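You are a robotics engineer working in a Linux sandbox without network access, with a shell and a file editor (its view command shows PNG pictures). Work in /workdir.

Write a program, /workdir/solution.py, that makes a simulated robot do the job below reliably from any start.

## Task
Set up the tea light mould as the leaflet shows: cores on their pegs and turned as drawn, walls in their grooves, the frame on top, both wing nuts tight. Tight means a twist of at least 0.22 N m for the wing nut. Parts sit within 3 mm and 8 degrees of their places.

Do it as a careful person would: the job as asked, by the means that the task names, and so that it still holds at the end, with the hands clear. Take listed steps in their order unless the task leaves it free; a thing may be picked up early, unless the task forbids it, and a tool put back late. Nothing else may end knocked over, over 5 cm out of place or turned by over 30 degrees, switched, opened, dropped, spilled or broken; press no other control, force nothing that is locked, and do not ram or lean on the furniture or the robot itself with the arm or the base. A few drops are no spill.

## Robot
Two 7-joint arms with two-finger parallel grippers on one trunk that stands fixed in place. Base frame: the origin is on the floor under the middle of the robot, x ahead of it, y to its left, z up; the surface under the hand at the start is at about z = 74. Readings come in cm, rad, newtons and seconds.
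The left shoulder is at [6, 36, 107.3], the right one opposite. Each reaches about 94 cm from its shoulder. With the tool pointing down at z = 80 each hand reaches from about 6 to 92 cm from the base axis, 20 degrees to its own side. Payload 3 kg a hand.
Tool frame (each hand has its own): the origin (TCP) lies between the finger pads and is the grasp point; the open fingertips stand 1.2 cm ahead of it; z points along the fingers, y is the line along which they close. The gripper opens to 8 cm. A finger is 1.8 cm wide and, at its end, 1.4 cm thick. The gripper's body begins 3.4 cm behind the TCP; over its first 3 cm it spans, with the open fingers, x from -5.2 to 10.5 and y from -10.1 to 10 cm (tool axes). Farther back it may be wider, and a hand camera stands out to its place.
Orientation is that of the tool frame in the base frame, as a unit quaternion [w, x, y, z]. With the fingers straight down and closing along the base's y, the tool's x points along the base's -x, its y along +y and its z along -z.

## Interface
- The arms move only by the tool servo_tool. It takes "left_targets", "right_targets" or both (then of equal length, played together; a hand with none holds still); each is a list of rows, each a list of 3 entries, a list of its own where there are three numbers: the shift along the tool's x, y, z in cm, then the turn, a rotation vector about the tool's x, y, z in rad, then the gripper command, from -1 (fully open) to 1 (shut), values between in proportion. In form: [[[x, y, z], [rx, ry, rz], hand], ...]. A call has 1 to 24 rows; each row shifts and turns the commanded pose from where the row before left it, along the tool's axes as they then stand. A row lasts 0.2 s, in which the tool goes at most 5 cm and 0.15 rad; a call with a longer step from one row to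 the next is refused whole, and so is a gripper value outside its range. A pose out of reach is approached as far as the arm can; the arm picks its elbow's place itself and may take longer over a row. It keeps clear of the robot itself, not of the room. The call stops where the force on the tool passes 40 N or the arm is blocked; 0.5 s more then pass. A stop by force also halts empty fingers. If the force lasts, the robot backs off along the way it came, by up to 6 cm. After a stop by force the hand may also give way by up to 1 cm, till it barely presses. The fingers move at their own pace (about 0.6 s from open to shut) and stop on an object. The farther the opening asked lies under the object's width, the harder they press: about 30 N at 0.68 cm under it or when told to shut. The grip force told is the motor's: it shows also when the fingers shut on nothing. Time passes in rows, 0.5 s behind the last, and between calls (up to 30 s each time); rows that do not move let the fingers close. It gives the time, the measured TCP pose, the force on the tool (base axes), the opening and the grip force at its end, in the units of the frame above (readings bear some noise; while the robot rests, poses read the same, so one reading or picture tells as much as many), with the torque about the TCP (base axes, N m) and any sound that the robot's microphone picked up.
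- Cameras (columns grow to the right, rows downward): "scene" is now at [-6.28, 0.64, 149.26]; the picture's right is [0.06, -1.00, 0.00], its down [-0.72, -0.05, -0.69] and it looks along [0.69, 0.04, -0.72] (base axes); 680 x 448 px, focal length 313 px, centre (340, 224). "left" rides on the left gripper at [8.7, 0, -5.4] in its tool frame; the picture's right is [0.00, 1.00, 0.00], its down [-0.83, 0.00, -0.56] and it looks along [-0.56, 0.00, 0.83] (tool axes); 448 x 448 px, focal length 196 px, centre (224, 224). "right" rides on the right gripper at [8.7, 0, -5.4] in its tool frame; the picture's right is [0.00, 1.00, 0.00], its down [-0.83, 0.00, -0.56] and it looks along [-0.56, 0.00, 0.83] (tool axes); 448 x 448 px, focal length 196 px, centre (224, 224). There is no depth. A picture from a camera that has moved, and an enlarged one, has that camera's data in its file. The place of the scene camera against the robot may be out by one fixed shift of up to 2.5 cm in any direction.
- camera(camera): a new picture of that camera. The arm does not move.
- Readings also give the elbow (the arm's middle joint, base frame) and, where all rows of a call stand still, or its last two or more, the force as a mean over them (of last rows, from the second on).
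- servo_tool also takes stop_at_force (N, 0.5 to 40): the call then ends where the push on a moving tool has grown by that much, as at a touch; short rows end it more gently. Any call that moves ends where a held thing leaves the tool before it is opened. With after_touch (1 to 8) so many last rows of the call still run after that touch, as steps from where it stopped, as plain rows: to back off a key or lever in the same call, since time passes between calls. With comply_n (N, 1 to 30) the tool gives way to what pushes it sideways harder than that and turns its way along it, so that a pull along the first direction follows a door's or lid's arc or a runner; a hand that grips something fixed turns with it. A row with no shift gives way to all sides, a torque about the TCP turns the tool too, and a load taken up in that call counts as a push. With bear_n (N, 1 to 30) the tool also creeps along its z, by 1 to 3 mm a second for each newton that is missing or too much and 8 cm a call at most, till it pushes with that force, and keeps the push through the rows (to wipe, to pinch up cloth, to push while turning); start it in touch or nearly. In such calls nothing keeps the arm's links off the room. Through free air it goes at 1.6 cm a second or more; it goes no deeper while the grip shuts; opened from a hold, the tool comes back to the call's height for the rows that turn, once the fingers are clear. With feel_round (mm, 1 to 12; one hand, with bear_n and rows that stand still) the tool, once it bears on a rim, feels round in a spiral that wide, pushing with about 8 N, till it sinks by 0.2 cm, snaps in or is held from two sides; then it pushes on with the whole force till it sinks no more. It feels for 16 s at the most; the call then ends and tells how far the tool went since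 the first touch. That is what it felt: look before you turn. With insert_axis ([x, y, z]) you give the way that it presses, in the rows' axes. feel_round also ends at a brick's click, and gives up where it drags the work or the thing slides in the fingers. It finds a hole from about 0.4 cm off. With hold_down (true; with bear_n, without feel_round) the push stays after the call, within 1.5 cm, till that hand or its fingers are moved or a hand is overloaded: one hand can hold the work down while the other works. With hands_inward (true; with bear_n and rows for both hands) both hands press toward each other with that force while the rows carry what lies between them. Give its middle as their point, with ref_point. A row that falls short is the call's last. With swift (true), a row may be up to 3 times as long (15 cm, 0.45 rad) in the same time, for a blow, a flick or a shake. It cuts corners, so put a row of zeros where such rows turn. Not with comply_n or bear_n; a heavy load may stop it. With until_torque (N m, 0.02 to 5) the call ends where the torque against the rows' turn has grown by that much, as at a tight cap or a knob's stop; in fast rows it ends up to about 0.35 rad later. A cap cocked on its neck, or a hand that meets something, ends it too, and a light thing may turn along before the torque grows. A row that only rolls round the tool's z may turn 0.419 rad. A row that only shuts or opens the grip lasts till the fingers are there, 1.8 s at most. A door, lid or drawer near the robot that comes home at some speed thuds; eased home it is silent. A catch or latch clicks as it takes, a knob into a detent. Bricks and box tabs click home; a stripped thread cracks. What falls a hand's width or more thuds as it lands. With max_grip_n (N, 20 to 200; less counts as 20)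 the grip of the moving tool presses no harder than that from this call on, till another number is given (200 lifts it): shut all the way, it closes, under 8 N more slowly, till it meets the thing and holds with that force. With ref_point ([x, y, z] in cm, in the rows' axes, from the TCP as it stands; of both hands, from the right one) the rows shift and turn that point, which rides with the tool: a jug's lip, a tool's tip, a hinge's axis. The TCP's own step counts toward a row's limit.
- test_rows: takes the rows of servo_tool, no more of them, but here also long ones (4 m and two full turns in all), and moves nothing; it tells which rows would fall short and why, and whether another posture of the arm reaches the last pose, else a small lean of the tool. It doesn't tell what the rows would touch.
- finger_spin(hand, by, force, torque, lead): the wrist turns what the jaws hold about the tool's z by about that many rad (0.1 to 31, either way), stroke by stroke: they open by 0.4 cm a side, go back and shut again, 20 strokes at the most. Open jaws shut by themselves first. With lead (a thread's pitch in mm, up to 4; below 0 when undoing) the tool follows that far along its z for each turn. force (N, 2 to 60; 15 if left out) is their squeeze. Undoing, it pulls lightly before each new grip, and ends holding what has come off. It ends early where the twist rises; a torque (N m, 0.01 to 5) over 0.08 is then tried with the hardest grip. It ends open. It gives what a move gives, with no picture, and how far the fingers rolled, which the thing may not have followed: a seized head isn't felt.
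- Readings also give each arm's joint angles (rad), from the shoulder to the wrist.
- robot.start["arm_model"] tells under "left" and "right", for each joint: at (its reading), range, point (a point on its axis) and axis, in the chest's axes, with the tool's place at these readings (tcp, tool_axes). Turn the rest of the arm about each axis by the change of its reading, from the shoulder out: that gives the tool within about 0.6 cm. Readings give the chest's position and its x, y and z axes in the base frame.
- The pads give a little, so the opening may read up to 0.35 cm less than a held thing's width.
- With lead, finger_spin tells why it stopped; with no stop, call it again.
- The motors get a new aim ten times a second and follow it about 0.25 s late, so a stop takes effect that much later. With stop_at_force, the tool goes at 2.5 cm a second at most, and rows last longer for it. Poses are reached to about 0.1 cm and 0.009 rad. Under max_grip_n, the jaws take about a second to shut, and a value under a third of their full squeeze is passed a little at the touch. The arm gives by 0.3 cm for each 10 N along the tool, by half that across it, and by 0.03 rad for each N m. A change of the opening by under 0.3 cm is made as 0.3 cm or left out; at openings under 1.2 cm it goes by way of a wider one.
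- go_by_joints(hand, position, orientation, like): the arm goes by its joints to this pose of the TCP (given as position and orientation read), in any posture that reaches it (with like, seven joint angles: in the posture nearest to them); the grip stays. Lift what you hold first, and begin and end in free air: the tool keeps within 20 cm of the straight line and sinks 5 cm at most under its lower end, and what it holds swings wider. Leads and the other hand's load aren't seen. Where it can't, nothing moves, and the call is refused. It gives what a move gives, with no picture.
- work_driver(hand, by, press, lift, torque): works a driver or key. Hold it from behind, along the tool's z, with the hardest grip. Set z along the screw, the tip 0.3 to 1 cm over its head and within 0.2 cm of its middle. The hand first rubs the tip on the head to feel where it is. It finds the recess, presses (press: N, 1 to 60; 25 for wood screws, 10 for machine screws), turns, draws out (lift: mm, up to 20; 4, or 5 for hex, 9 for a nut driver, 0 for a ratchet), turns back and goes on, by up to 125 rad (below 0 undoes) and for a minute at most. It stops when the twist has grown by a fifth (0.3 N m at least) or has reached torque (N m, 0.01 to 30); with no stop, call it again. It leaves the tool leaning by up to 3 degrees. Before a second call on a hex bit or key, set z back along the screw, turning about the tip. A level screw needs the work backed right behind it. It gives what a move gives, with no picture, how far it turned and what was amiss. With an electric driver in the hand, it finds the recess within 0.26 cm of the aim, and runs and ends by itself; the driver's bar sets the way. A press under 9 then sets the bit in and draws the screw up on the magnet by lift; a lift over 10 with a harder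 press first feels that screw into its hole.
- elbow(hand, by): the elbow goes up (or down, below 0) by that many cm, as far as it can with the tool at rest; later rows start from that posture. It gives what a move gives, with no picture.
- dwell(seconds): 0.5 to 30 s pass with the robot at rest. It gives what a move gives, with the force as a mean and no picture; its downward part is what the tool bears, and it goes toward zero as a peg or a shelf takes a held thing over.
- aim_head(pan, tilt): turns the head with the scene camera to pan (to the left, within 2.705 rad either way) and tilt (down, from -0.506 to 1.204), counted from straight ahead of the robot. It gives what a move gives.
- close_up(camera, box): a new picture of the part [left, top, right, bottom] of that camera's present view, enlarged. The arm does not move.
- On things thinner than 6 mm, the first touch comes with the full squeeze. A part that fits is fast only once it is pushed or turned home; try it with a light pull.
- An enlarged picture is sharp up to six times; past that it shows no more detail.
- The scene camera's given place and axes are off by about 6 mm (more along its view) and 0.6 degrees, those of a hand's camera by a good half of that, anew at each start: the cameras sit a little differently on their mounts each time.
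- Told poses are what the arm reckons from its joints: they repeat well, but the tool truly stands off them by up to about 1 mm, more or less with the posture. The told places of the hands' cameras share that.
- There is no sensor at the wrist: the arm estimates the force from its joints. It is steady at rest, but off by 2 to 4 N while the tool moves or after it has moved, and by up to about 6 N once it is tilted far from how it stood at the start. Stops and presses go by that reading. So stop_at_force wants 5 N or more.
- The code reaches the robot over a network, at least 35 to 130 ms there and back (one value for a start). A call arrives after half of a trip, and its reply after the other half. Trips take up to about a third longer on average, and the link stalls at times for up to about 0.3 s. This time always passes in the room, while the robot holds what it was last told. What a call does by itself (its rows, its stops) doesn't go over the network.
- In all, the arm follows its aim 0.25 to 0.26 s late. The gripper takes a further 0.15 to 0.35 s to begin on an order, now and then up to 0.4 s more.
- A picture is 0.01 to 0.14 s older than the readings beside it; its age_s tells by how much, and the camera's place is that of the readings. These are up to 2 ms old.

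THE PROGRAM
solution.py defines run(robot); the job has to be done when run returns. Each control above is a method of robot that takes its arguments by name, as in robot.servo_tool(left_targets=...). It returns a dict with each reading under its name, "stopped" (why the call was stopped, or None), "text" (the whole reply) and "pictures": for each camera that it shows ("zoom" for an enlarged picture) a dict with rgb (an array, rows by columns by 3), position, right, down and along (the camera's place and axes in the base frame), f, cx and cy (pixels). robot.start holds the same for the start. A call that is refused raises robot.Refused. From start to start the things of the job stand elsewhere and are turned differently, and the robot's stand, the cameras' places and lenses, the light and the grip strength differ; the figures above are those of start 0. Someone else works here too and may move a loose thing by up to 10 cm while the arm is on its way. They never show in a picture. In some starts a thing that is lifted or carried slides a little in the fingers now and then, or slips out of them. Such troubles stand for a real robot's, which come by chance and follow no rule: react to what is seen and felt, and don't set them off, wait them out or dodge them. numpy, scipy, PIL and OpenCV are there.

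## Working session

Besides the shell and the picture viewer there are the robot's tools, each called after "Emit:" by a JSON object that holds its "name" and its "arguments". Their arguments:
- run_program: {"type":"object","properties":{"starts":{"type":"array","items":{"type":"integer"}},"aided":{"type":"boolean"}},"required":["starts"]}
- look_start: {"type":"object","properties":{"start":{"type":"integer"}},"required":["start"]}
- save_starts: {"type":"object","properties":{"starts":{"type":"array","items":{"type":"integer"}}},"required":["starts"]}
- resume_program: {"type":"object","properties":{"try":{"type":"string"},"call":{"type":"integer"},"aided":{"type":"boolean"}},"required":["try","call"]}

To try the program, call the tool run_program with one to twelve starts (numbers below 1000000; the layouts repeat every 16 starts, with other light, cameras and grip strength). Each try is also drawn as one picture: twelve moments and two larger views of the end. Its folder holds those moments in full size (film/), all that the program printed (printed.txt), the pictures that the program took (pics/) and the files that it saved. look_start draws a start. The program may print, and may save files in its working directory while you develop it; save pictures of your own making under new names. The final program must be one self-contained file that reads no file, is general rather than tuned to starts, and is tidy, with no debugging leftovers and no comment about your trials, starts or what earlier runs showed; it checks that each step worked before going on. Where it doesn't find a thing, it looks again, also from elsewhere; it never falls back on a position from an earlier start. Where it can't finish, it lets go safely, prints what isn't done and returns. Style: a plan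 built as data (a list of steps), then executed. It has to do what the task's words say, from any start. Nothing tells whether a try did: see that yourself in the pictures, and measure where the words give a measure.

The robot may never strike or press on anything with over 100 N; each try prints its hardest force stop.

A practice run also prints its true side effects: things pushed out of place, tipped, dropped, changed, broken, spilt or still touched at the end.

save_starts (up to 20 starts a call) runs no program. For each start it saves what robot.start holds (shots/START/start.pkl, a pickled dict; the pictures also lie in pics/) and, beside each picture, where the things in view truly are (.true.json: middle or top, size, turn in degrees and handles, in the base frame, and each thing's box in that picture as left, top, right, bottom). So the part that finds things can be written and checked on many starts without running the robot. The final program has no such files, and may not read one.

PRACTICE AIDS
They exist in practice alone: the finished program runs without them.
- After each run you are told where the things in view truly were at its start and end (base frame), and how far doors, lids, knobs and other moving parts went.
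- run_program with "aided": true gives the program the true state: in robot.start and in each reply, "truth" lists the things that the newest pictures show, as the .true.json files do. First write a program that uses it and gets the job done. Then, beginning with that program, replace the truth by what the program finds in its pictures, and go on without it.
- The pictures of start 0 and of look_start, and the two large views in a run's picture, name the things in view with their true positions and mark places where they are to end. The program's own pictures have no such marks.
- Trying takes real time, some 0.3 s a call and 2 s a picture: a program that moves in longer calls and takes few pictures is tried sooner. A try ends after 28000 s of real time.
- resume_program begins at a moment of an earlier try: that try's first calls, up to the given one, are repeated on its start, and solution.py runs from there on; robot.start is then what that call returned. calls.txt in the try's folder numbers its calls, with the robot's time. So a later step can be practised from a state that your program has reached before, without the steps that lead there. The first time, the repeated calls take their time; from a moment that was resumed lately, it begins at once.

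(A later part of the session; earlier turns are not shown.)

```bash
cd /workdir && ls && cat build.py && cat src/a_geometry.py && cat src/b_parts.py
```

```text
_sol.py
build.py
corr3.pkl
d1.py
d2.py
d3.py
d4.py
dims.py
dv.py
lib0.py
mont.py
pics
runs
shots
solution.py
src
start0
survey
t_survey.py
tab.py
vt.py
import glob,sys
parts=[open(f).read().strip('\n') for f in sorted(glob.glob('/workdir/src/[a-y]_*.py'))]
src='\n\n\n'.join(parts)+'\n'
if __name__=='__main__':
    extra=''.join('\n\n'+open(a).read() for a in sys.argv[1:])
    open('/workdir/solution.py','w').write(src+extra)
    compile(src+extra,'solution.py','exec'); print(len(src.splitlines()),'lines')
else:
    open('/workdir/_sol.py','w').write(src)
import itertools

import cv2
import numpy as np
from scipy.spatial import ConvexHull, cKDTree
from scipy.spatial.transform import Rotation

# ---------------------------------------------------------------- poses (cm, rad)

X, Y, Z = np.eye(3)
CHANCE = np.random.default_rng(1)


def unit(v):
    v = np.asarray(v, float)
    return v / np.maximum(np.linalg.norm(v, axis=-1, keepdims=True), 1e-12)


def turn(vector):
    return Rotation.from_rotvec(vector).as_matrix()


def turn_vector(R):
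    return Rotation.from_matrix(R).as_rotvec()


def pose(p=(0, 0, 0), R=np.eye(3)):
    """A 4 x 4 pose, or a stack of them."""
    T = np.zeros(np.broadcast_shapes(np.shape(p)[:-1], np.shape(R)[:-2]) + (4, 4))
    T[..., :3, :3], T[..., :3, 3], T[..., 3, 3] = R, p, 1
    return T


def inverse(T):
    R = np.swapaxes(T[..., :3, :3], -1, -2)
    return pose(-(R @ T[..., :3, 3:])[..., 0], R)


def apply(T, points):
    moved = np.atleast_2d(points) @ np.swapaxes(T[..., :3, :3], -1, -2) + T[..., None, :3, 3]
    return moved if np.ndim(points) > 1 else moved[..., 0, :]


def shifted(T, by):
    return pose(T[..., :3, 3] + by, T[..., :3, :3])


def backed(T, by):
    """T drawn back along its own z."""
    return shifted(T, -by * T[..., :3, 2])


def nudged(T, step):
    """T shifted by step[:3] and turned about its own origin by step[3:], in the outer axes."""
    return pose(T[:3, 3] + step[:3], turn(step[3:]) @ T[:3, :3])


def difference(A, B):
    """The step that nudges B into A."""
    return np.r_[A[:3, 3] - B[:3, 3], turn_vector(A[:3, :3] @ B[:3, :3].T)]


def apart(A, B):
    """Distance and angle between two poses."""
    step = difference(A, B)
    return np.linalg.norm(step[:3]), np.linalg.norm(step[3:])


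def between(A, B, step, angle):
    """Poses on the straight way from A to B, without A, at most a step and an angle apart."""
    way = difference(B, A)
    count = int(max(1, np.ceil(np.linalg.norm(way[:3]) / step), np.ceil(np.linalg.norm(way[3:]) / angle)))
    return [nudged(A, way * k / count) for k in range(1, count + 1)]


def swing(a, b):
    """The least turn that takes direction a into direction b."""
    return Rotation.align_vectors([b], [a])[0].as_matrix()


def distinct(rotations, symmetries, angle):
    """Indices of those rotations that differ by the angle from all before, up to the symmetries."""
    keep, left = [], np.ones(len(rotations), bool)
    for i, R in enumerate(rotations):
        if left[i]:
            keep.append(i)
            trace = np.einsum("nij,sij->ns", rotations, R @ symmetries).max(1)
            left &= trace < 1 + 2 * np.cos(angle)
    return keep


# ---------------------------------------------------------------- solids


def box(x0, x1, y0, y1, z0, z1):
    return np.array(list(itertools.product((x0, x1), (y0, y1), (z0, z1))), float)


def prism(outline, *heights):
    return np.array([(x, y, z) for x, y in outline for z in heights], float)


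def circle(radius, count=16, x=0.0, y=0.0):
    a = np.arange(count) * 2 * np.pi / count
    return np.c_[x + radius * np.cos(a), y + radius * np.sin(a)]


def rounded(x0, x1, y0, y1, r):
    centres = itertools.product((x0 + r, x1 - r), (y0 + r, y1 - r))
    return np.vstack([circle(r, 12, x, y) for x, y in centres])


def mirrored(pieces, *axes):
    for axis in axes:
        pieces = pieces + [p * (1 - 2 * axis) for p in pieces]
    return pieces


def spaced(a, b, step):
    count = max(1, int(round(np.linalg.norm(b - a) / step)))
    return a + np.outer((np.arange(count) + 0.5) / count, b - a)


def thinned(points, cell):
    """One point out of each cell of a grid, the first that lies in it."""
    return points[np.unique(np.floor(points / cell), axis=0, return_index=True)[1]]


class Solid:
    """A union of convex pieces, with points along the edges that a camera can see.

    marks are closed outlines drawn on a face, given as (corners, the face's normal).
    """

    def __init__(self, pieces, marks=(), bevel=0.0, step=0.25):
        hulls = [ConvexHull(piece) for piece in pieces]
        self.pieces = [h.points[h.vertices] for h in hulls]
        self.planes = [np.unique(h.equations.round(6), axis=0) for h in hulls]
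        self.corners = np.vstack(self.pieces)
        self.low, self.high = self.corners.min(0), self.corners.max(0)
        self.middle = (self.low + self.high) / 2
        self.radius = np.linalg.norm(self.corners - self.middle, axis=1).max()
        rows = []
        for h in hulls:
            for i, neighbours in enumerate(h.neighbors):
                for j in neighbours[neighbours > i]:
                    n1, n2 = h.equations[i, :3], h.equations[j, :3]
                    if n1 @ n2 < 0.9999:
                        a, b = h.points[np.intersect1d(h.simplices[i], h.simplices[j])]
                        cut = bevel * (max(abs(n1[2]), abs(n2[2])) > 0.99)
                        rows += [np.r_[p, unit(b - a), n1, n2, cut] for p in spaced(a, b, step)]
        rows = np.array(rows)
        out = np.ones(len(rows), bool)
        for n in (rows[:, 6:9], rows[:, 9:12]):
            out &= self.distance(rows[:, :3] + 0.02 * n) > 0.005
        rows = list(rows[out])
        for corners, n in marks:
            for a, b in zip(corners, np.roll(corners, 1, axis=0)):
                rows += [np.r_[p, unit(b - a), n, n, -1] for p in spaced(a, b, step)]
        rows = np.array(rows)
        self.p, self.t, self.n1, self.n2 = np.split(rows[:, :12], 4, axis=1)
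        self.bevel = np.maximum(rows[:, 12], 0)
        self.marked = rows[:, 12] < 0
        self.sharp = (np.sum(self.n1 * self.n2, axis=1) < 0.5) | self.marked
        faces = [spaced(p, c, 4 * step) for h in hulls for a, b, c in h.points[h.simplices]
                 for p in spaced(a, b, 4 * step)]
        skin = np.vstack([thinned(np.vstack([self.corners, self.p]), 1.5 * step),
                          thinned(np.vstack(faces), 4 * step)])
        self.skin = skin[self.distance(skin) > -0.01]

    def distance(self, points):
        """A lower bound of the distance from the solid, below zero inside."""
        return np.min([(points @ q[:, :3].T + q[:, 3]).max(-1) for q in self.planes], axis=0)

    def room(self, poses, points, most=3.0):
        """How far the solid stays from the points at each of the poses, up to a limit."""
        room = np.full(len(poses), most)
        if len(poses):
            middles = apply(poses, self.middle)
            low, high = middles.min(0) - self.radius - most, middles.max(0) + self.radius + most
            points = points[np.all((points > low) & (points < high), axis=1)].astype(np.float32)
        for first in range(0, len(poses), 100):
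            local = apply(inverse(poses[first:first + 100]).astype(np.float32), points)
            near = np.ones(local.shape[:2], bool)
            for k in range(3):
                near &= (local[..., k] > self.low[k] - most) & (local[..., k] < self.high[k] + most)
            np.minimum.at(room, first + np.nonzero(near)[0], self.distance(local[near]))
        return room

    def hides(self, eye, points, grow=0.0):
        """Which of the points lie behind the solid, seen from the eye."""
        hidden = np.zeros(len(points), bool)
        for q in self.planes:
            start = q[:, :3] @ eye + q[:, 3] - grow
            rate = (points - eye) @ q[:, :3].T
            cut = -start / np.where(np.abs(rate) < 1e-9, 1e-9, rate)
            enter = np.where(rate <= -1e-9, cut, 0).max(1)
            leave = np.where(rate > -1e-9, cut, 1).min(1)
            hidden |= np.maximum(enter, 0) < np.minimum(leave, 1)
        return hidden

    def edges(self, eye):
        """The edges in sight: points, outward normals, and which are outline and which marks."""
        sight = unit(eye - self.p)
        a, b = np.sum(self.n1 * sight, axis=1), np.sum(self.n2 * sight, axis=1)
        outline = (a > 0) != (b > 0)
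        keep = outline | (self.sharp & (np.minimum(a, b) > 0.1))
        keep &= np.abs(np.sum(self.t * sight, axis=1)) < 0.97
        keep[keep] = ~self.hides(eye, self.p[keep], -0.01)
        p, t, n1, n2, cut = (v[keep] for v in (self.p, self.t, self.n1, self.n2, self.bevel))
        outline = outline[keep]
        m = unit(np.cross(t, sight[keep]))
        m *= np.where(np.sum(m * (n1 + n2), axis=1) < 0, -1, 1)[:, None]
        least = np.minimum(np.sum(m * n1, axis=1), np.sum(m * n2, axis=1))
        p = p - cut[:, None] * np.where(outline[:, None], m * least[:, None], (n1 + n2) / 2)
        return p, m, outline, self.marked[keep]

# ---------------------------------------------------------------- the hand (tool axes)

FINGER = Solid([
    box(-0.9, 0.9, 0, 1.42, -0.7, 1.2),
    np.vstack([box(-0.9, 0.9, 0, 1.42, -0.8, -0.7), box(-1.05, 1.05, 1.0, 2.5, -2.6, -2.5)]),
    box(-1.05, 1.05, 1.0, 2.5, -3.6, -2.5),
], step=0.3)
PALM = Solid([
    box(-2, 2, -10.1, 10.1, -10.7, -3.45),
    box(-5.25, -2, -1.3, 1.3, -8.3, -4.55),
    np.array([(x, y, z) for x, z in ((10.7, -7), (9.2, -5.05), (7, -6.55), (8.95, -8.35))
              for y in (-1.3, 1.3)]),
    box(2, 9, -0.8, 0.8, -10, -7.3),
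    prism(circle(4.6, 8), -16, -10),
    prism(circle(3, 8, 4.3, 4.3), -14.6, -10.5),
], step=0.8)
PAD_SIDE, PAD_BACK, PAD_TIP = 0.9, -0.7, 1.05
FULL_GAP = 8.0
DOWN = turn(np.pi * Y)


def finger_poses(tool, gap):
    half = np.multiply.outer(np.asarray(gap) / 2, Y)
    return [tool @ pose(half), tool @ pose(-half, turn(np.pi * Z))]


# ---------------------------------------------------------------- the parts

TABLE_TOP, BOARD_TOP = 74.0, 74.8
STUD_X, STUD_TOP = 11.9, 8.0
PITCH = 0.1


def grasps(axis, centre, width, patch, depths, slides=(0,), cost=0.0):
    """(tool pose, width, cost) for each way to close along the axis on two opposite patches.

    patch holds their half sizes, along the part's z and across it.
    """
    axis, centre = np.asarray(axis, float), np.asarray(centre, float)
    up = Z if abs(axis[2]) < 0.5 else Y
    across = np.cross(axis, up)
    spots = np.array([centre + a * patch[0] * up + b * patch[1] * across
                      for a in np.linspace(-1, 1, 21) for b in np.linspace(-1, 1, 21)])
    found = []
    for angle in np.radians(np.arange(0, 360, 15)):
        back = np.cos(angle) * up + np.sin(angle) * across
        rim = min(patch[0] / (abs(np.cos(angle)) + 1e-6), patch[1] / (abs(np.sin(angle)) + 1e-6))
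        R = np.c_[np.cross(back, axis), axis, -back]
        for depth, slide in itertools.product(depths, sorted({*slides, *np.negative(slides)})):
            tool = pose(centre + (rim - depth) * back + slide * R[:, 0], R)
            x, _, z = apply(inverse(tool), spots).T
            hold = np.minimum(PAD_SIDE - np.abs(x), np.minimum(PAD_TIP - z, z - PAD_BACK)).max()
            if hold > 0.3:
                price = cost + 3 * (0.9 - hold) + 0.4 * (max(depths) - depth) + 0.3 * abs(slide)
                found += [(tool, width, price), (tool @ pose(R=turn(np.pi * Z)), width, price)]
    return found


class Kind:
    """A sort of thing: its shape and colour, how it may lie and how it may be held.

    alike are the turns about its pivot that leave its outline as it is, and fits those of them
    that also leave it fit for its place. plain is its shape without what is sunk or slender.
    """

    def __init__(self, name, colour, solid, holds=(), alike=(), fits=(), pivot=None, plain=None,
                 movable=True):
        self.name, self.colour, self.solid = name, colour, solid
        self.plain = solid if plain is None else Solid([plain])
        self.pivot = solid.middle if pivot is None else np.asarray(pivot, float)
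        self.alike, self.fits = self.group(alike), self.group(fits)
        self.variants = self.alike[distinct(self.alike[:, :3, :3], self.fits[:, :3, :3], 0.1)]
        self.rests = self.stable_rests() if movable else [np.eye(3)]
        if holds:
            self.grasps, self.widths, self.costs = (np.array(v) for v in zip(*holds))

    def group(self, generators):
        members = np.eye(3)[None]
        for vector in generators:
            count = round(2 * np.pi / np.linalg.norm(vector))
            members = np.concatenate([turn(k * vector) @ members for k in range(count)])
        return pose(self.pivot, members) @ pose(-self.pivot)

    def stable_rests(self):
        """The turns with which it stays lying on a level top, upright first."""
        solid = self.solid
        inner = np.random.default_rng(0).uniform(solid.low, solid.high, (20000, 3))
        weight = inner[solid.distance(inner) < 0].mean(0)
        faces = np.unique(ConvexHull(solid.corners).equations.round(4), axis=0)
        depth = -(faces[:, :3] @ weight + faces[:, 3])
        ups = []
        for i in np.argsort(faces[:, 2]):
            leans = unit(faces[i, :3] + 0.08 * np.pad(circle(1, 8), ((0, 0), (0, 1)))
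                         @ swing(Z, faces[i, :3]).T)
            under = np.argmax(leans @ faces[:, :3].T / depth, axis=1)
            new = all((self.alike[:, :3, :3] @ up @ -faces[i, :3]).max() < 0.99 for up in ups)
            if new and np.all(faces[under, :3] @ faces[i, :3] > 0.999):
                ups.append(-unit(faces[i, :3]))
        return [swing(up, Z) for up in ups]

    def lying(self, rotations, x, y, floor):
        """Poses with these turns, the pivot over x, y and the lowest point on the floor."""
        poses = pose(R=rotations) @ pose(-self.pivot)
        lift = floor - apply(poses, self.solid.corners)[..., 2].min(-1)
        return shifted(poses, np.stack(np.broadcast_arrays(x, y, lift), -1))


def base_kind():
    plate = rounded(-13.5, 13.5, -5.4, 5.4, 0.6)
    end = np.vstack([plate[plate[:, 0] > 0], [(10.585, 5.4), (10.585, -5.4)]])
    stud = np.vstack([prism(circle(0.3, 16, STUD_X), 1.4, STUD_TOP - 0.18),
                      prism(circle(0.21, 16, STUD_X), STUD_TOP)])
    peg = np.vstack([box(-0.4, 0.4, -0.4, 0.4, 1.4, 2.3), box(-0.35, 0.35, -0.35, 0.35, 1.5, 2.5)])
    pieces = [prism(plate, 0, 1), box(-12.5, 12.5, -2.435, 2.435, 0.9, 1.5)]
    pieces += mirrored([box(-12.5, 12.5, 3.766, 5.4, 0.1, 1.5)], Y)
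    pieces += mirrored([prism(end, 0.1, 1.5), stud], X) + [peg + x * X for x in (-6, 0, 6)]
    stripe = prism([(-4.5, -4.3), (4.5, -4.3), (4.5, -5.12), (-4.5, -5.12)], 1.5)
    solid = Solid(pieces, [(stripe, Z)], bevel=0.05)
    return Kind("mould base", "grey", solid, alike=[np.pi * Z], plain=prism(plate, 0, 1.5), movable=False)


def core_kind(name, colour, pieces, bites, alike, fits):
    """bites are (direction in degrees, cost) of the lines along which the jaws may close."""
    socket = prism([(-0.44, -0.44), (0.44, -0.44), (0.44, 0.44), (-0.44, 0.44)], 0)
    solid = Solid([prism(p, 0, 2.7) for p in pieces], [(socket, -Z)], bevel=0.06, step=0.15)
    holds = []
    for degrees, cost in bites:
        R = turn(np.radians(degrees) * Z)
        along, across, _ = (solid.corners @ R).T
        ends = [across[along > along.max() - 0.03], across[along < along.min() + 0.03]]
        middle = (max(e.min() for e in ends) + min(e.max() for e in ends)) / 2
        centre = R @ [(along.max() + along.min()) / 2, middle, 1.35]
        patch = (1.35, max(0.05, min(np.ptp(e) for e in ends) / 2))
        holds += grasps(R[:, 0], centre, np.ptp(along), patch, (-0.45, 0, 0.6, 1.1), (0, 0.4), cost)
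    return Kind(name, colour, solid, holds, alike + [np.pi * Y], fits, pivot=(0, 0, 1.35))


def star_kind():
    ray = np.array([(0.07, 1.726), (0.595, 0.82), (0.3, -0.3)])
    ray = np.vstack(mirrored([ray], X[:2]))
    pieces = [ray @ turn(0.4 * np.pi * k * Z)[:2, :2] for k in range(5)]
    bites = [(90 + 72 * k, 0) for k in range(5)] + [(72 * k, 2.5) for k in range(5)]
    return core_kind("star core", "yellow", pieces, bites, [0.4 * np.pi * Z], [])


def heart_kind():
    lobe = np.array([(0.03, -1.58), (0.69, -1.08), (1.18, -0.56), (1.5, -0.06), (1.62, 0.29),
                     (1.66, 0.5), (1.62, 0.96), (1.56, 1.11), (1.3, 1.43), (0.93, 1.58),
                     (0.71, 1.58), (0.52, 1.52), (0.19, 1.3), (-0.01, 1.06), (-0.03, -1.58)])
    bites = [(0, 0), (90, 0.5), (45, 2.5), (135, 2.5)]
    return core_kind("heart core", "pink", mirrored([lobe], X[:2]), bites, [], [])


def hexagon_kind():
    bites = [(30 + 60 * k, 0) for k in range(3)] + [(60 * k, 2.5) for k in range(3)]
    return core_kind("hexagon core", "green", [circle(1.69, 6)], bites, [np.pi / 3 * Z], [np.pi * Z])


def wall_kind():
    cuts = [-10.5] + [x + side for x in (-9, -3, 3, 9) for side in (-0.56, 0.56)] + [10.5]
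    pieces = [box(-10.5, 10.5, -0.575, 0.175, 0, 4.5), box(-10.5, 10.5, -0.575, 0.575, 0, 0.5)]
    pieces += [box(a, b, -0.575, 0.575, 0, 4.5) for a, b in zip(cuts[::2], cuts[1::2])]
    holds = grasps(Y, (0, 0, 2.25), 1.15, (2.25, 2), (-0.3, 0.05, 0.8), (0, 1.2))
    holds += grasps(Z, (0, 0, 2.25), 4.5, (0.575, 2), (-0.2, 0.3), cost=1)
    for x in (-6, 6):
        holds += grasps(Y, (x, 0, 2.25), 1.15, (2.25, 2), (-0.3, 0.05, 0.8), cost=3)
        holds += grasps(Z, (x, 0, 2.25), 4.5, (0.575, 2), (-0.2, 0.3), cost=3)
    return Kind("grooved wall", "grey", Solid(pieces, bevel=0.04), holds, [np.pi * Z, np.pi * X],
                plain=np.vstack(pieces))


def cross_kind():
    solid = Solid([box(-0.47, 0.47, -2.85, 2.85, 0, 4)], bevel=0.06, step=0.15)
    holds = grasps(X, (0, 0, 2), 0.94, (2, 2.85), (-0.45, -0.15, 0.6), (0, 0.8, 1.4))
    holds += grasps(Y, (0, 0, 2), 5.7, (2, 0.47), (-0.6, -0.3, 0.1, 0.6), (0, 0.5), cost=1)
    flips = [np.pi * Z, np.pi * X]
    return Kind("cross wall", "blue", solid, holds, flips, flips)


def frame_kind():
    end = rounded(0, 10.45, -3.67, 3.67, 0.3)
    end = np.vstack([end[end[:, 0] > 1], [(8.5, 3.67), (8.5, -3.67)]])
    pieces = mirrored([box(-10, 10, 2.5, 3.67, 0, 1)], Y)
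    pieces += mirrored([prism(end, 0, 1), prism(rounded(8.7, 13.17, -1.65, 1.65, 0.3), 0, 1)], X)
    holes = [(prism(circle(0.43, 12, x), z), n) for x in (-STUD_X, STUD_X) for z, n in ((0, -Z), (1, Z))]
    holds = []
    for x, side in itertools.product((0, -3, 3, -6, 6), (0, -1, 1)):
        width, cost = (1.17, 1.0) if side else (7.34, 0.0)
        holds += grasps(Y, (x, 3.085 * side, 0.5), width, (0.5, 1), (-0.3,), cost=cost + 0.4 * abs(x))
    flips = [np.pi * Z, np.pi * X]
    return Kind("clamp frame", "grey", Solid(pieces, holes, bevel=0.05), holds, flips, flips)


def nut_kind():
    wing = [(0.7, 0.22), (1.2, 0.4), (1.89, 1.29), (1.83, 1.88), (1.4, 2.05), (0.92, 1.78), (0.58, 1)]
    wing = np.array([(x, y, z) for x, z in wing for y in (-0.18, 0.18)])
    hub = prism(circle(0.755, 24), 0, 1) @ turn(np.pi / 24 * Z)
    bore = [(prism(circle(0.34, 16), z), n) for z, n in ((0, -Z), (1, Z))]
    solid = Solid([hub] + mirrored([wing], X), bore, bevel=0.04, step=0.1)
    holds = grasps(X, (0, 0, 1.55), 3.72, (0.25, 0.18), (-0.7, -0.45, -0.2, 0.1), (0, 0.3, 0.55))
    for roll in (-0.3, 0.3):
        holds += grasps(turn(roll * Z) @ X, (0, 0, 1.55), 3.6, (0.25, 0.05), (-0.45, -0.25), cost=5)
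    return Kind("wing nut", "grey", solid, holds, [np.pi * Z], [np.pi * Z])


BASE, WALL, CROSS, FRAME, NUT = base_kind(), wall_kind(), cross_kind(), frame_kind(), nut_kind()
STAR, HEART, HEXAGON = star_kind(), heart_kind(), hexagon_kind()
BOARD = Kind("work board", "purple", Solid([box(-41, 41, -17, 17, 0, 0.8)], step=1.0),
             alike=[np.pi * Z], fits=[np.pi * Z], movable=False)
LEAFLET = Kind("leaflet", "grey", Solid([np.vstack([box(-21, 21, -9.65, 9.65, 0, 0.01),
                                                    box(-21, 21, -0.1, 0.1, 26.4, 26.5)])], step=0.6),
               alike=[np.pi * Z], fits=[np.pi * Z], movable=False)
```

```bash
cd /workdir && cat src/c_vision.py
```

```text
# ---------------------------------------------------------------- pictures

# Colours as (log red / green, log blue / green), in light and in shade.
SHADES = [("purple", 0.1, 0.29), ("wood", 0.11, -0.2), ("grey", 0.01, 0.02), ("wood", 0.2, -0.45),
          ("pink", 0.36, 0.14), ("pink", 0.8, 0.2), ("blue", -0.4, 0.36), ("blue", -1.0, 0.5),
          ("yellow", 0.08, -0.7), ("yellow", 0.25, -1.4), ("green", -0.45, -0.2),
          ("orange", 0.55, -0.55)]


def chroma(rgb):
    return np.log((rgb[..., [0, 2]] + 4) / (rgb[..., 1:2] + 4))


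def colour_cast(picture):
    """The shift of a camera's colours that shows most of the board, the table and grey at once."""
    seen = chroma(cv2.GaussianBlur(np.asarray(picture["rgb"], np.float32), (0, 0), 1)).reshape(-1, 2)
    shifts, score = np.linspace(-0.305, 0.305, 62), 0
    for (_, a, b), width in zip(SHADES, (2, 3, 5)):
        counts = np.histogram2d(*seen.T, bins=(shifts + a, shifts + b))[0]
        score = score + np.log(cv2.GaussianBlur(counts, (0, 0), width) + 1)
    return shifts[list(np.unravel_index(score.argmax(), score.shape))] + 0.005


class Thing:
    """Something of a known kind at a pose in the room."""

    def __init__(self, kind, at):
        self.kind, self.pose = kind, at

    @property
    def middle(self):
        return apply(self.pose, self.kind.pivot)

    @property
    def body(self):
        return self.kind.solid, self.pose


class View:
    """A picture with its camera's pose, and the bodies known to stand in front of the camera."""

    def __init__(self, picture, cast, mount=np.eye(4), bodies=()):
        self.rgb = np.asarray(picture["rgb"], np.float32)
        axes = np.c_[picture["right"], picture["down"], picture["along"]]
        self.told = pose(picture["position"], Rotation.from_matrix(axes).as_matrix())
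        self.pose = self.told @ mount
        self.f, self.centre = picture["f"], np.array([picture["cx"], picture["cy"]]) - 0.5
        self.size = np.array(self.rgb.shape[1::-1])
        self.bodies = list(bodies)
        self.blurs = {}
        smooth = self.blurred(0.7)
        colours = chroma(smooth) - np.float32(cast)
        self.shade = np.argmin([np.sum((colours - np.float32(s[1:])) ** 2, -1) for s in SHADES], axis=0)
        self.shade[smooth.min(-1) > 240] = [s[0] for s in SHADES].index("grey")
        self.lit = smooth.max(-1) > 25

    @property
    def eye(self):
        return self.pose[:3, 3]

    def blurred(self, sigma):
        sigma = 2 ** (round(2 * np.log2(sigma)) / 2)
        if sigma not in self.blurs:
            self.blurs[sigma] = cv2.GaussianBlur(self.rgb, (0, 0), sigma)
        return self.blurs[sigma]

    def mask(self, colour):
        return np.array([s[0] == colour for s in SHADES])[self.shade] & self.lit

    def project(self, points):
        """Pixels of the points, and the pixels to a cm there (0 behind the camera)."""
        local = apply(inverse(self.pose), points)
        scale = self.f / np.maximum(local[..., 2], 0.5)
        return self.centre + local[..., :2] * scale[..., None], scale * (local[..., 2] > 0.5)

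    def shows(self, points, border=0):
        uv, scale = self.project(points)
        return (scale > 0) & np.all((uv >= border) & (uv <= self.size - 1 - border), axis=-1)

    def sample(self, image, points):
        """The image at the points, 0 where they lie outside it."""
        u, v = np.clip(self.project(points)[0].round(), 0, self.size - 1).astype(int).T
        return image[v, u] * self.shows(points)

    def onto(self, pixels, height):
        """Where the pixels' rays meet a level plane."""
        rays = np.c_[(pixels - self.centre) / self.f, np.ones(len(pixels))] @ self.pose[:3, :3].T
        return self.eye + rays * (height - self.eye[2]) / np.minimum(rays[:, 2:], -1e-3)

    def silhouette(self, bodies, grow=0.0):
        image = np.zeros(self.rgb.shape[:2], np.uint8)
        for solid, at in bodies:
            for piece in solid.pieces:
                uv, scale = self.project(apply(at, piece))
                if scale.any():
                    hull = cv2.convexHull(np.round(16 * uv.clip(-5000, 5000)).astype(np.int32))
                    cv2.fillConvexPoly(image, hull, 1, shift=4)
                    if grow:
                        width = int(np.clip(2 * grow * np.median(scale), 1, 60))
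                        cv2.polylines(image, [hull], True, 1, width, shift=4)
        return image > 0

    def clear(self, points, others=(), grow=0.08):
        """Which of the points no known body hides."""
        clear = np.ones(len(points), bool)
        if len(points):
            middle = points.mean(0)
            spread = np.linalg.norm(points - middle, axis=1).max() + grow
            for solid, at in self.bodies + list(others):
                way, to = middle - self.eye, apply(at, solid.middle) - self.eye
                if np.linalg.norm(to - way * np.clip(to @ way / (way @ way), 0, 1)) < spread + solid.radius:
                    back = inverse(at)
                    clear &= ~solid.hides(apply(back, self.eye), apply(back, points), grow)
        return clear


# ---------------------------------------------------------------- fitting shapes to pictures


class Edges:
    """The edges of a posed solid in a view, each point matched with the nearest step in colour.

    miss is how far (cm) each point must move along its normal to lie on that step.
    """

    def __init__(self, view, solid, at, reach, others=()):
        p, m, outline, marked = solid.edges(apply(inverse(at), view.eye))
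        p, m = apply(at, p), m @ at[:3, :3].T
        uv, scale = view.project(p)
        span = np.maximum(reach * scale, 2.0)
        keep = view.shows(p, span[:, None])
        keep[keep] = view.clear(p[keep], others)
        p, m, uv, scale, span = (v[keep] for v in (p, m, uv, scale, span))
        self.p, self.m, self.scale, self.outline, self.marked = p, m, scale, outline[keep], marked[keep]
        self.miss, self.found = np.zeros(len(p)), np.zeros(len(p), bool)
        if not len(p):
            return
        across = (m @ view.pose[:3, :3])[:, :2]
        slant, across = np.linalg.norm(across, axis=1), unit(across)
        k = np.linspace(-1.25, 1.25, 31)
        sigma = max(0.7, np.median(span) / 12)
        profile = 0
        for aside in (-1.5, 0, 1.5):
            middle = uv + aside * across[:, ::-1] * (1, -1)
            xy = (middle[:, None] + across[:, None] * np.outer(span, k)[..., None]).astype(np.float32)
            profile = profile + cv2.remap(view.blurred(sigma), xy, None, cv2.INTER_CUBIC,
                                          borderMode=cv2.BORDER_REPLICATE) / 3
        slope = np.linalg.norm(profile[:, 2:] - profile[:, :-2], axis=2) * 6 / span[:, None]
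        peak = (slope[:, 1:-1] > slope[:, :-2]) & (slope[:, 1:-1] >= slope[:, 2:])
        score = np.sqrt(slope[:, 1:-1]) * peak * np.exp(-1.2 * k[2:-2] ** 2)
        j, i = score.argmax(1) + 1, np.arange(len(p))
        a, b, c = slope[i, j - 1], slope[i, j], slope[i, j + 1]
        self.miss = (k[j + 1] + (a - c) / np.minimum(a - 2 * b + c, -1e-6) / 24) * span * slant / scale
        self.found = (score.max(1) > 0) & (b * max(1, sigma) > 5)

    @property
    def support(self):
        return self.found * np.exp(-(self.miss / np.hypot(0.05, 0.8 / self.scale)) ** 2)


def spread(across, up, tilt, yaw):
    """How sure a pose is beforehand, as a weight for each of its six steps."""
    return np.diag(1 / np.array([across, across, up, tilt, tilt, yaw]) ** 2)


def fit(solid, at, views, weights, reaches, others=(), prior=None, mount=None):
    """The pose that lays the solid's edges on the pictures' edges, kept near the prior one.

    Given the mount of the views' camera, this is corrected too and returned after the pose.
    """
    centred = pose(solid.middle)
    prior = at if prior is None else prior
    for reach in reaches:
        rows, misses, sure = [], [], []
        for view in views:
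            e = Edges(view, solid, at, reach, others)
            p, m = e.p[e.found], e.m[e.found]
            own = m @ view.pose[:3, :3]
            rows.append(np.c_[m, np.cross(p - apply(at, solid.middle), m),
                              -own, np.cross(own, apply(inverse(view.pose), p))])
            misses.append(e.miss[e.found])
            sure.append(0.3 / (0.02 ** 2 + 1 / e.scale[e.found] ** 2))
        count = 6 if mount is None else 12
        A, miss, sure = np.vstack(rows)[:, :count], np.concatenate(misses), np.concatenate(sure)
        W = np.diag(np.r_[np.zeros(6), [4.0] * 3, [1e4] * 3])[:count, :count]
        W[:6, :6] = weights
        off = difference(at @ centred, prior @ centred)
        if mount is not None:
            off = np.r_[off, difference(mount, np.eye(4))]
        step = np.zeros(count)
        for _ in range(5):
            w = sure / (1 + ((miss - A @ step) / (0.4 * reach)) ** 2) ** 2
            step = np.linalg.solve(A.T @ (A * w[:, None]) + W, A.T @ (w * miss) - W @ off)
        at = nudged(at @ centred, step[:6]) @ inverse(centred)
        if mount is not None:
            mount = mount @ pose(step[6:9], turn(step[9:]))
            for view in views:
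                view.pose = view.told @ mount
    return at if mount is None else (at, mount)


class Match:
    """How well a kind at a pose agrees with the views."""

    def __init__(self, kind, at, views, others=()):
        self.pose = at
        support, marks, filled = [], [], []
        for view in views:
            e = Edges(view, kind.solid, at, 0.1, others)
            support.append(e.support)
            marks.append(e.support[e.marked])
            inner = e.p[e.outline] - e.m[e.outline] * np.maximum(0.12, 1.5 / e.scale[e.outline, None])
            filled.append(view.sample(view.mask(kind.colour), inner))
        support, marks, filled = (np.concatenate(v) for v in (support, marks, filled))
        self.edges = support.sum() / (len(support) + 10)
        self.colour = filled.sum() / (len(filled) + 5)
        self.evidence = np.sum(support - 0.4) + 4 * np.sum(marks - 0.5)
        self.marks = marks.sum() / (len(marks) + 3)
        self.score = self.edges * (0.5 + 0.5 * self.colour)


def outline_slopes(view, colour, others, near, step):
    """The slope of the colour's blurred mask as complex numbers, about 1 long on its rim."""
    mask = cv2.morphologyEx(view.mask(colour).astype(np.float32), cv2.MORPH_OPEN, np.ones((3, 3)))
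    sigma = np.clip(0.7 * step * view.project(near)[1], 0.8, 20)
    soft = cv2.GaussianBlur(mask, (0, 0), sigma)
    slope = cv2.Sobel(soft, -1, 1, 0) + 1j * cv2.Sobel(soft, -1, 0, 1)
    blind = view.silhouette(view.bodies + list(others), grow=0.5 * step + 0.1)
    return np.pad((-slope * sigma * 0.31 * ~blind).astype(np.complex64), 1)


def sweep(solid, poses, offsets, views, slopes, count=48):
    """For each pose and each offset from it, how well the outline lies on the masks' rims."""
    parallel = np.sum(np.abs(solid.t @ solid.t.T) > 0.99, axis=1)
    draw = np.random.default_rng(0).exponential(size=len(parallel)) * parallel ** 0.7
    pick = np.argsort(draw + 1e6 * solid.marked)[:6 * count]
    p, t, n1, n2 = solid.p[pick], solid.t[pick], solid.n1[pick], solid.n2[pick]
    total = np.zeros((len(poses), len(offsets)), np.float32)
    for view, slope in zip(views, slopes):
        shifts = (offsets @ view.pose[:3, :3]).astype(np.float32)
        for first in range(0, len(poses), 64):
            seen = inverse(view.pose) @ poses[first:first + 64]
            sight = inverse(seen)[:, None, :3, 3] - p
            outline = (np.sum(sight * n1, -1) > 0) != (np.sum(sight * n2, -1) > 0)
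            k = np.argsort(~outline, axis=1, kind="stable")[:, :count]
            m = np.cross(t[k], np.take_along_axis(sight, k[..., None], 1))
            m *= np.sign(np.sum(m * (n1 + n2)[k], -1, keepdims=True))
            m = unit((m @ np.swapaxes(seen[:, :3, :3], 1, 2))[..., :2])
            used = np.take_along_axis(outline, k, 1)
            normal = ((m[..., 0] - 1j * m[..., 1]) * used / (used.sum(1, keepdims=True) + 1))
            local = apply(seen, p[k]).astype(np.float32)
            x, y, z = (local[..., i, None] + shifts[:, i] for i in range(3))
            scale = np.float32(view.f) / np.maximum(z, 0.5)
            u = np.clip(x * scale + np.float32(view.centre[0] + 1.5), 0, view.size[0] + 1).astype(np.int32)
            v = np.clip(y * scale + np.float32(view.centre[1] + 1.5), 0, view.size[1] + 1).astype(np.int32)
            along = normal.astype(np.complex64)[:, None] @ slope.ravel()[v * slope.shape[1] + u]
            total[first:first + 64] += along[:, 0].real
    return total


def lattice(*halves, step):
    axes = [np.arange(-round(h / step), round(h / step) + 1) * step for h in halves]
    return np.array(list(itertools.product(*axes)))


def resting_turns(kind, step):
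    """The kind's rests at every heading, so finely that no corner is farther off than the step."""
    count = int(np.ceil(2 * np.pi * kind.solid.radius / step / 12)) * 12
    turns = np.array([turn(2 * np.pi * k / count * Z) @ R for R in kind.rests for k in range(count)])
    return turns[distinct(turns, kind.alike[:, :3, :3], 1.2 * np.pi / count)]


def best_poses(kind, poses, offsets, scores, count):
    """The best scoring poses that are not the same over again, with their scores."""
    found = []
    for i in np.argsort(-scores.max(1))[:30 * count]:
        at = shifted(poses[i], offsets[scores[i].argmax()])
        if len(found) < count and all(mismatch(kind, at, other) > 0.9 for other, _ in found):
            found.append((at, scores[i].max()))
    return found


def mismatch(kind, A, B, turns=None):
    """How far the kind's corners lie apart at most between two poses, up to its symmetry."""
    corners = box(*np.c_[kind.solid.low, kind.solid.high].ravel())
    turns = kind.alike if turns is None else turns
    return np.linalg.norm(apply(A @ turns, corners) - apply(B, corners), axis=-1).max(-1).min()


def jostled(kind, at, width, count):
    """Poses turned at random about the pivot, so that the corners move by about the width."""
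    half = (kind.solid.high - kind.solid.low) / 2
    vectors = CHANCE.normal(size=(count, 3)) * width / np.hypot(np.roll(half, 1), np.roll(half, 2))
    return at @ pose(kind.pivot, turn(vectors)) @ pose(-kind.pivot)


def refined(kind, at, views, others, weights, reach=0.35, prior=None):
    reaches = [r for r in (0.7, 0.5, 0.35, 0.25, 0.17, 0.12, 0.08) if r <= reach]
    at = fit(kind.solid, at, views, weights, reaches, others, prior)
    return Match(kind, at, views, others)


def tracked(kind, at, views, others, weights, enough=0.62, tries=16, width=0.35):
    """The match of a thing that should be near the pose, tried from about it where it is poor."""
    best = max((refined(kind, at, views, others, weights, reach) for reach in (0.17, 0.5)),
               key=lambda m: m.edges)
    for start in jostled(kind, at, width, tries):
        if best.edges < enough:
            start = shifted(start, CHANCE.normal(size=3) * 0.7 * width)
            best = max(best, refined(kind, start, views, others, weights, prior=at), key=lambda m: m.edges)
    return best


def best_variant(kind, at, views, others, like):
    """Of the poses with this outline, the one whose details the views bear out.

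    Where they do not tell, it is the one most like the given pose.
    """
    matches = [Match(kind, at @ v, views, others) for v in kind.alike]
    return max(matches, key=lambda m: m.evidence - apart(m.pose, like)[1])
```

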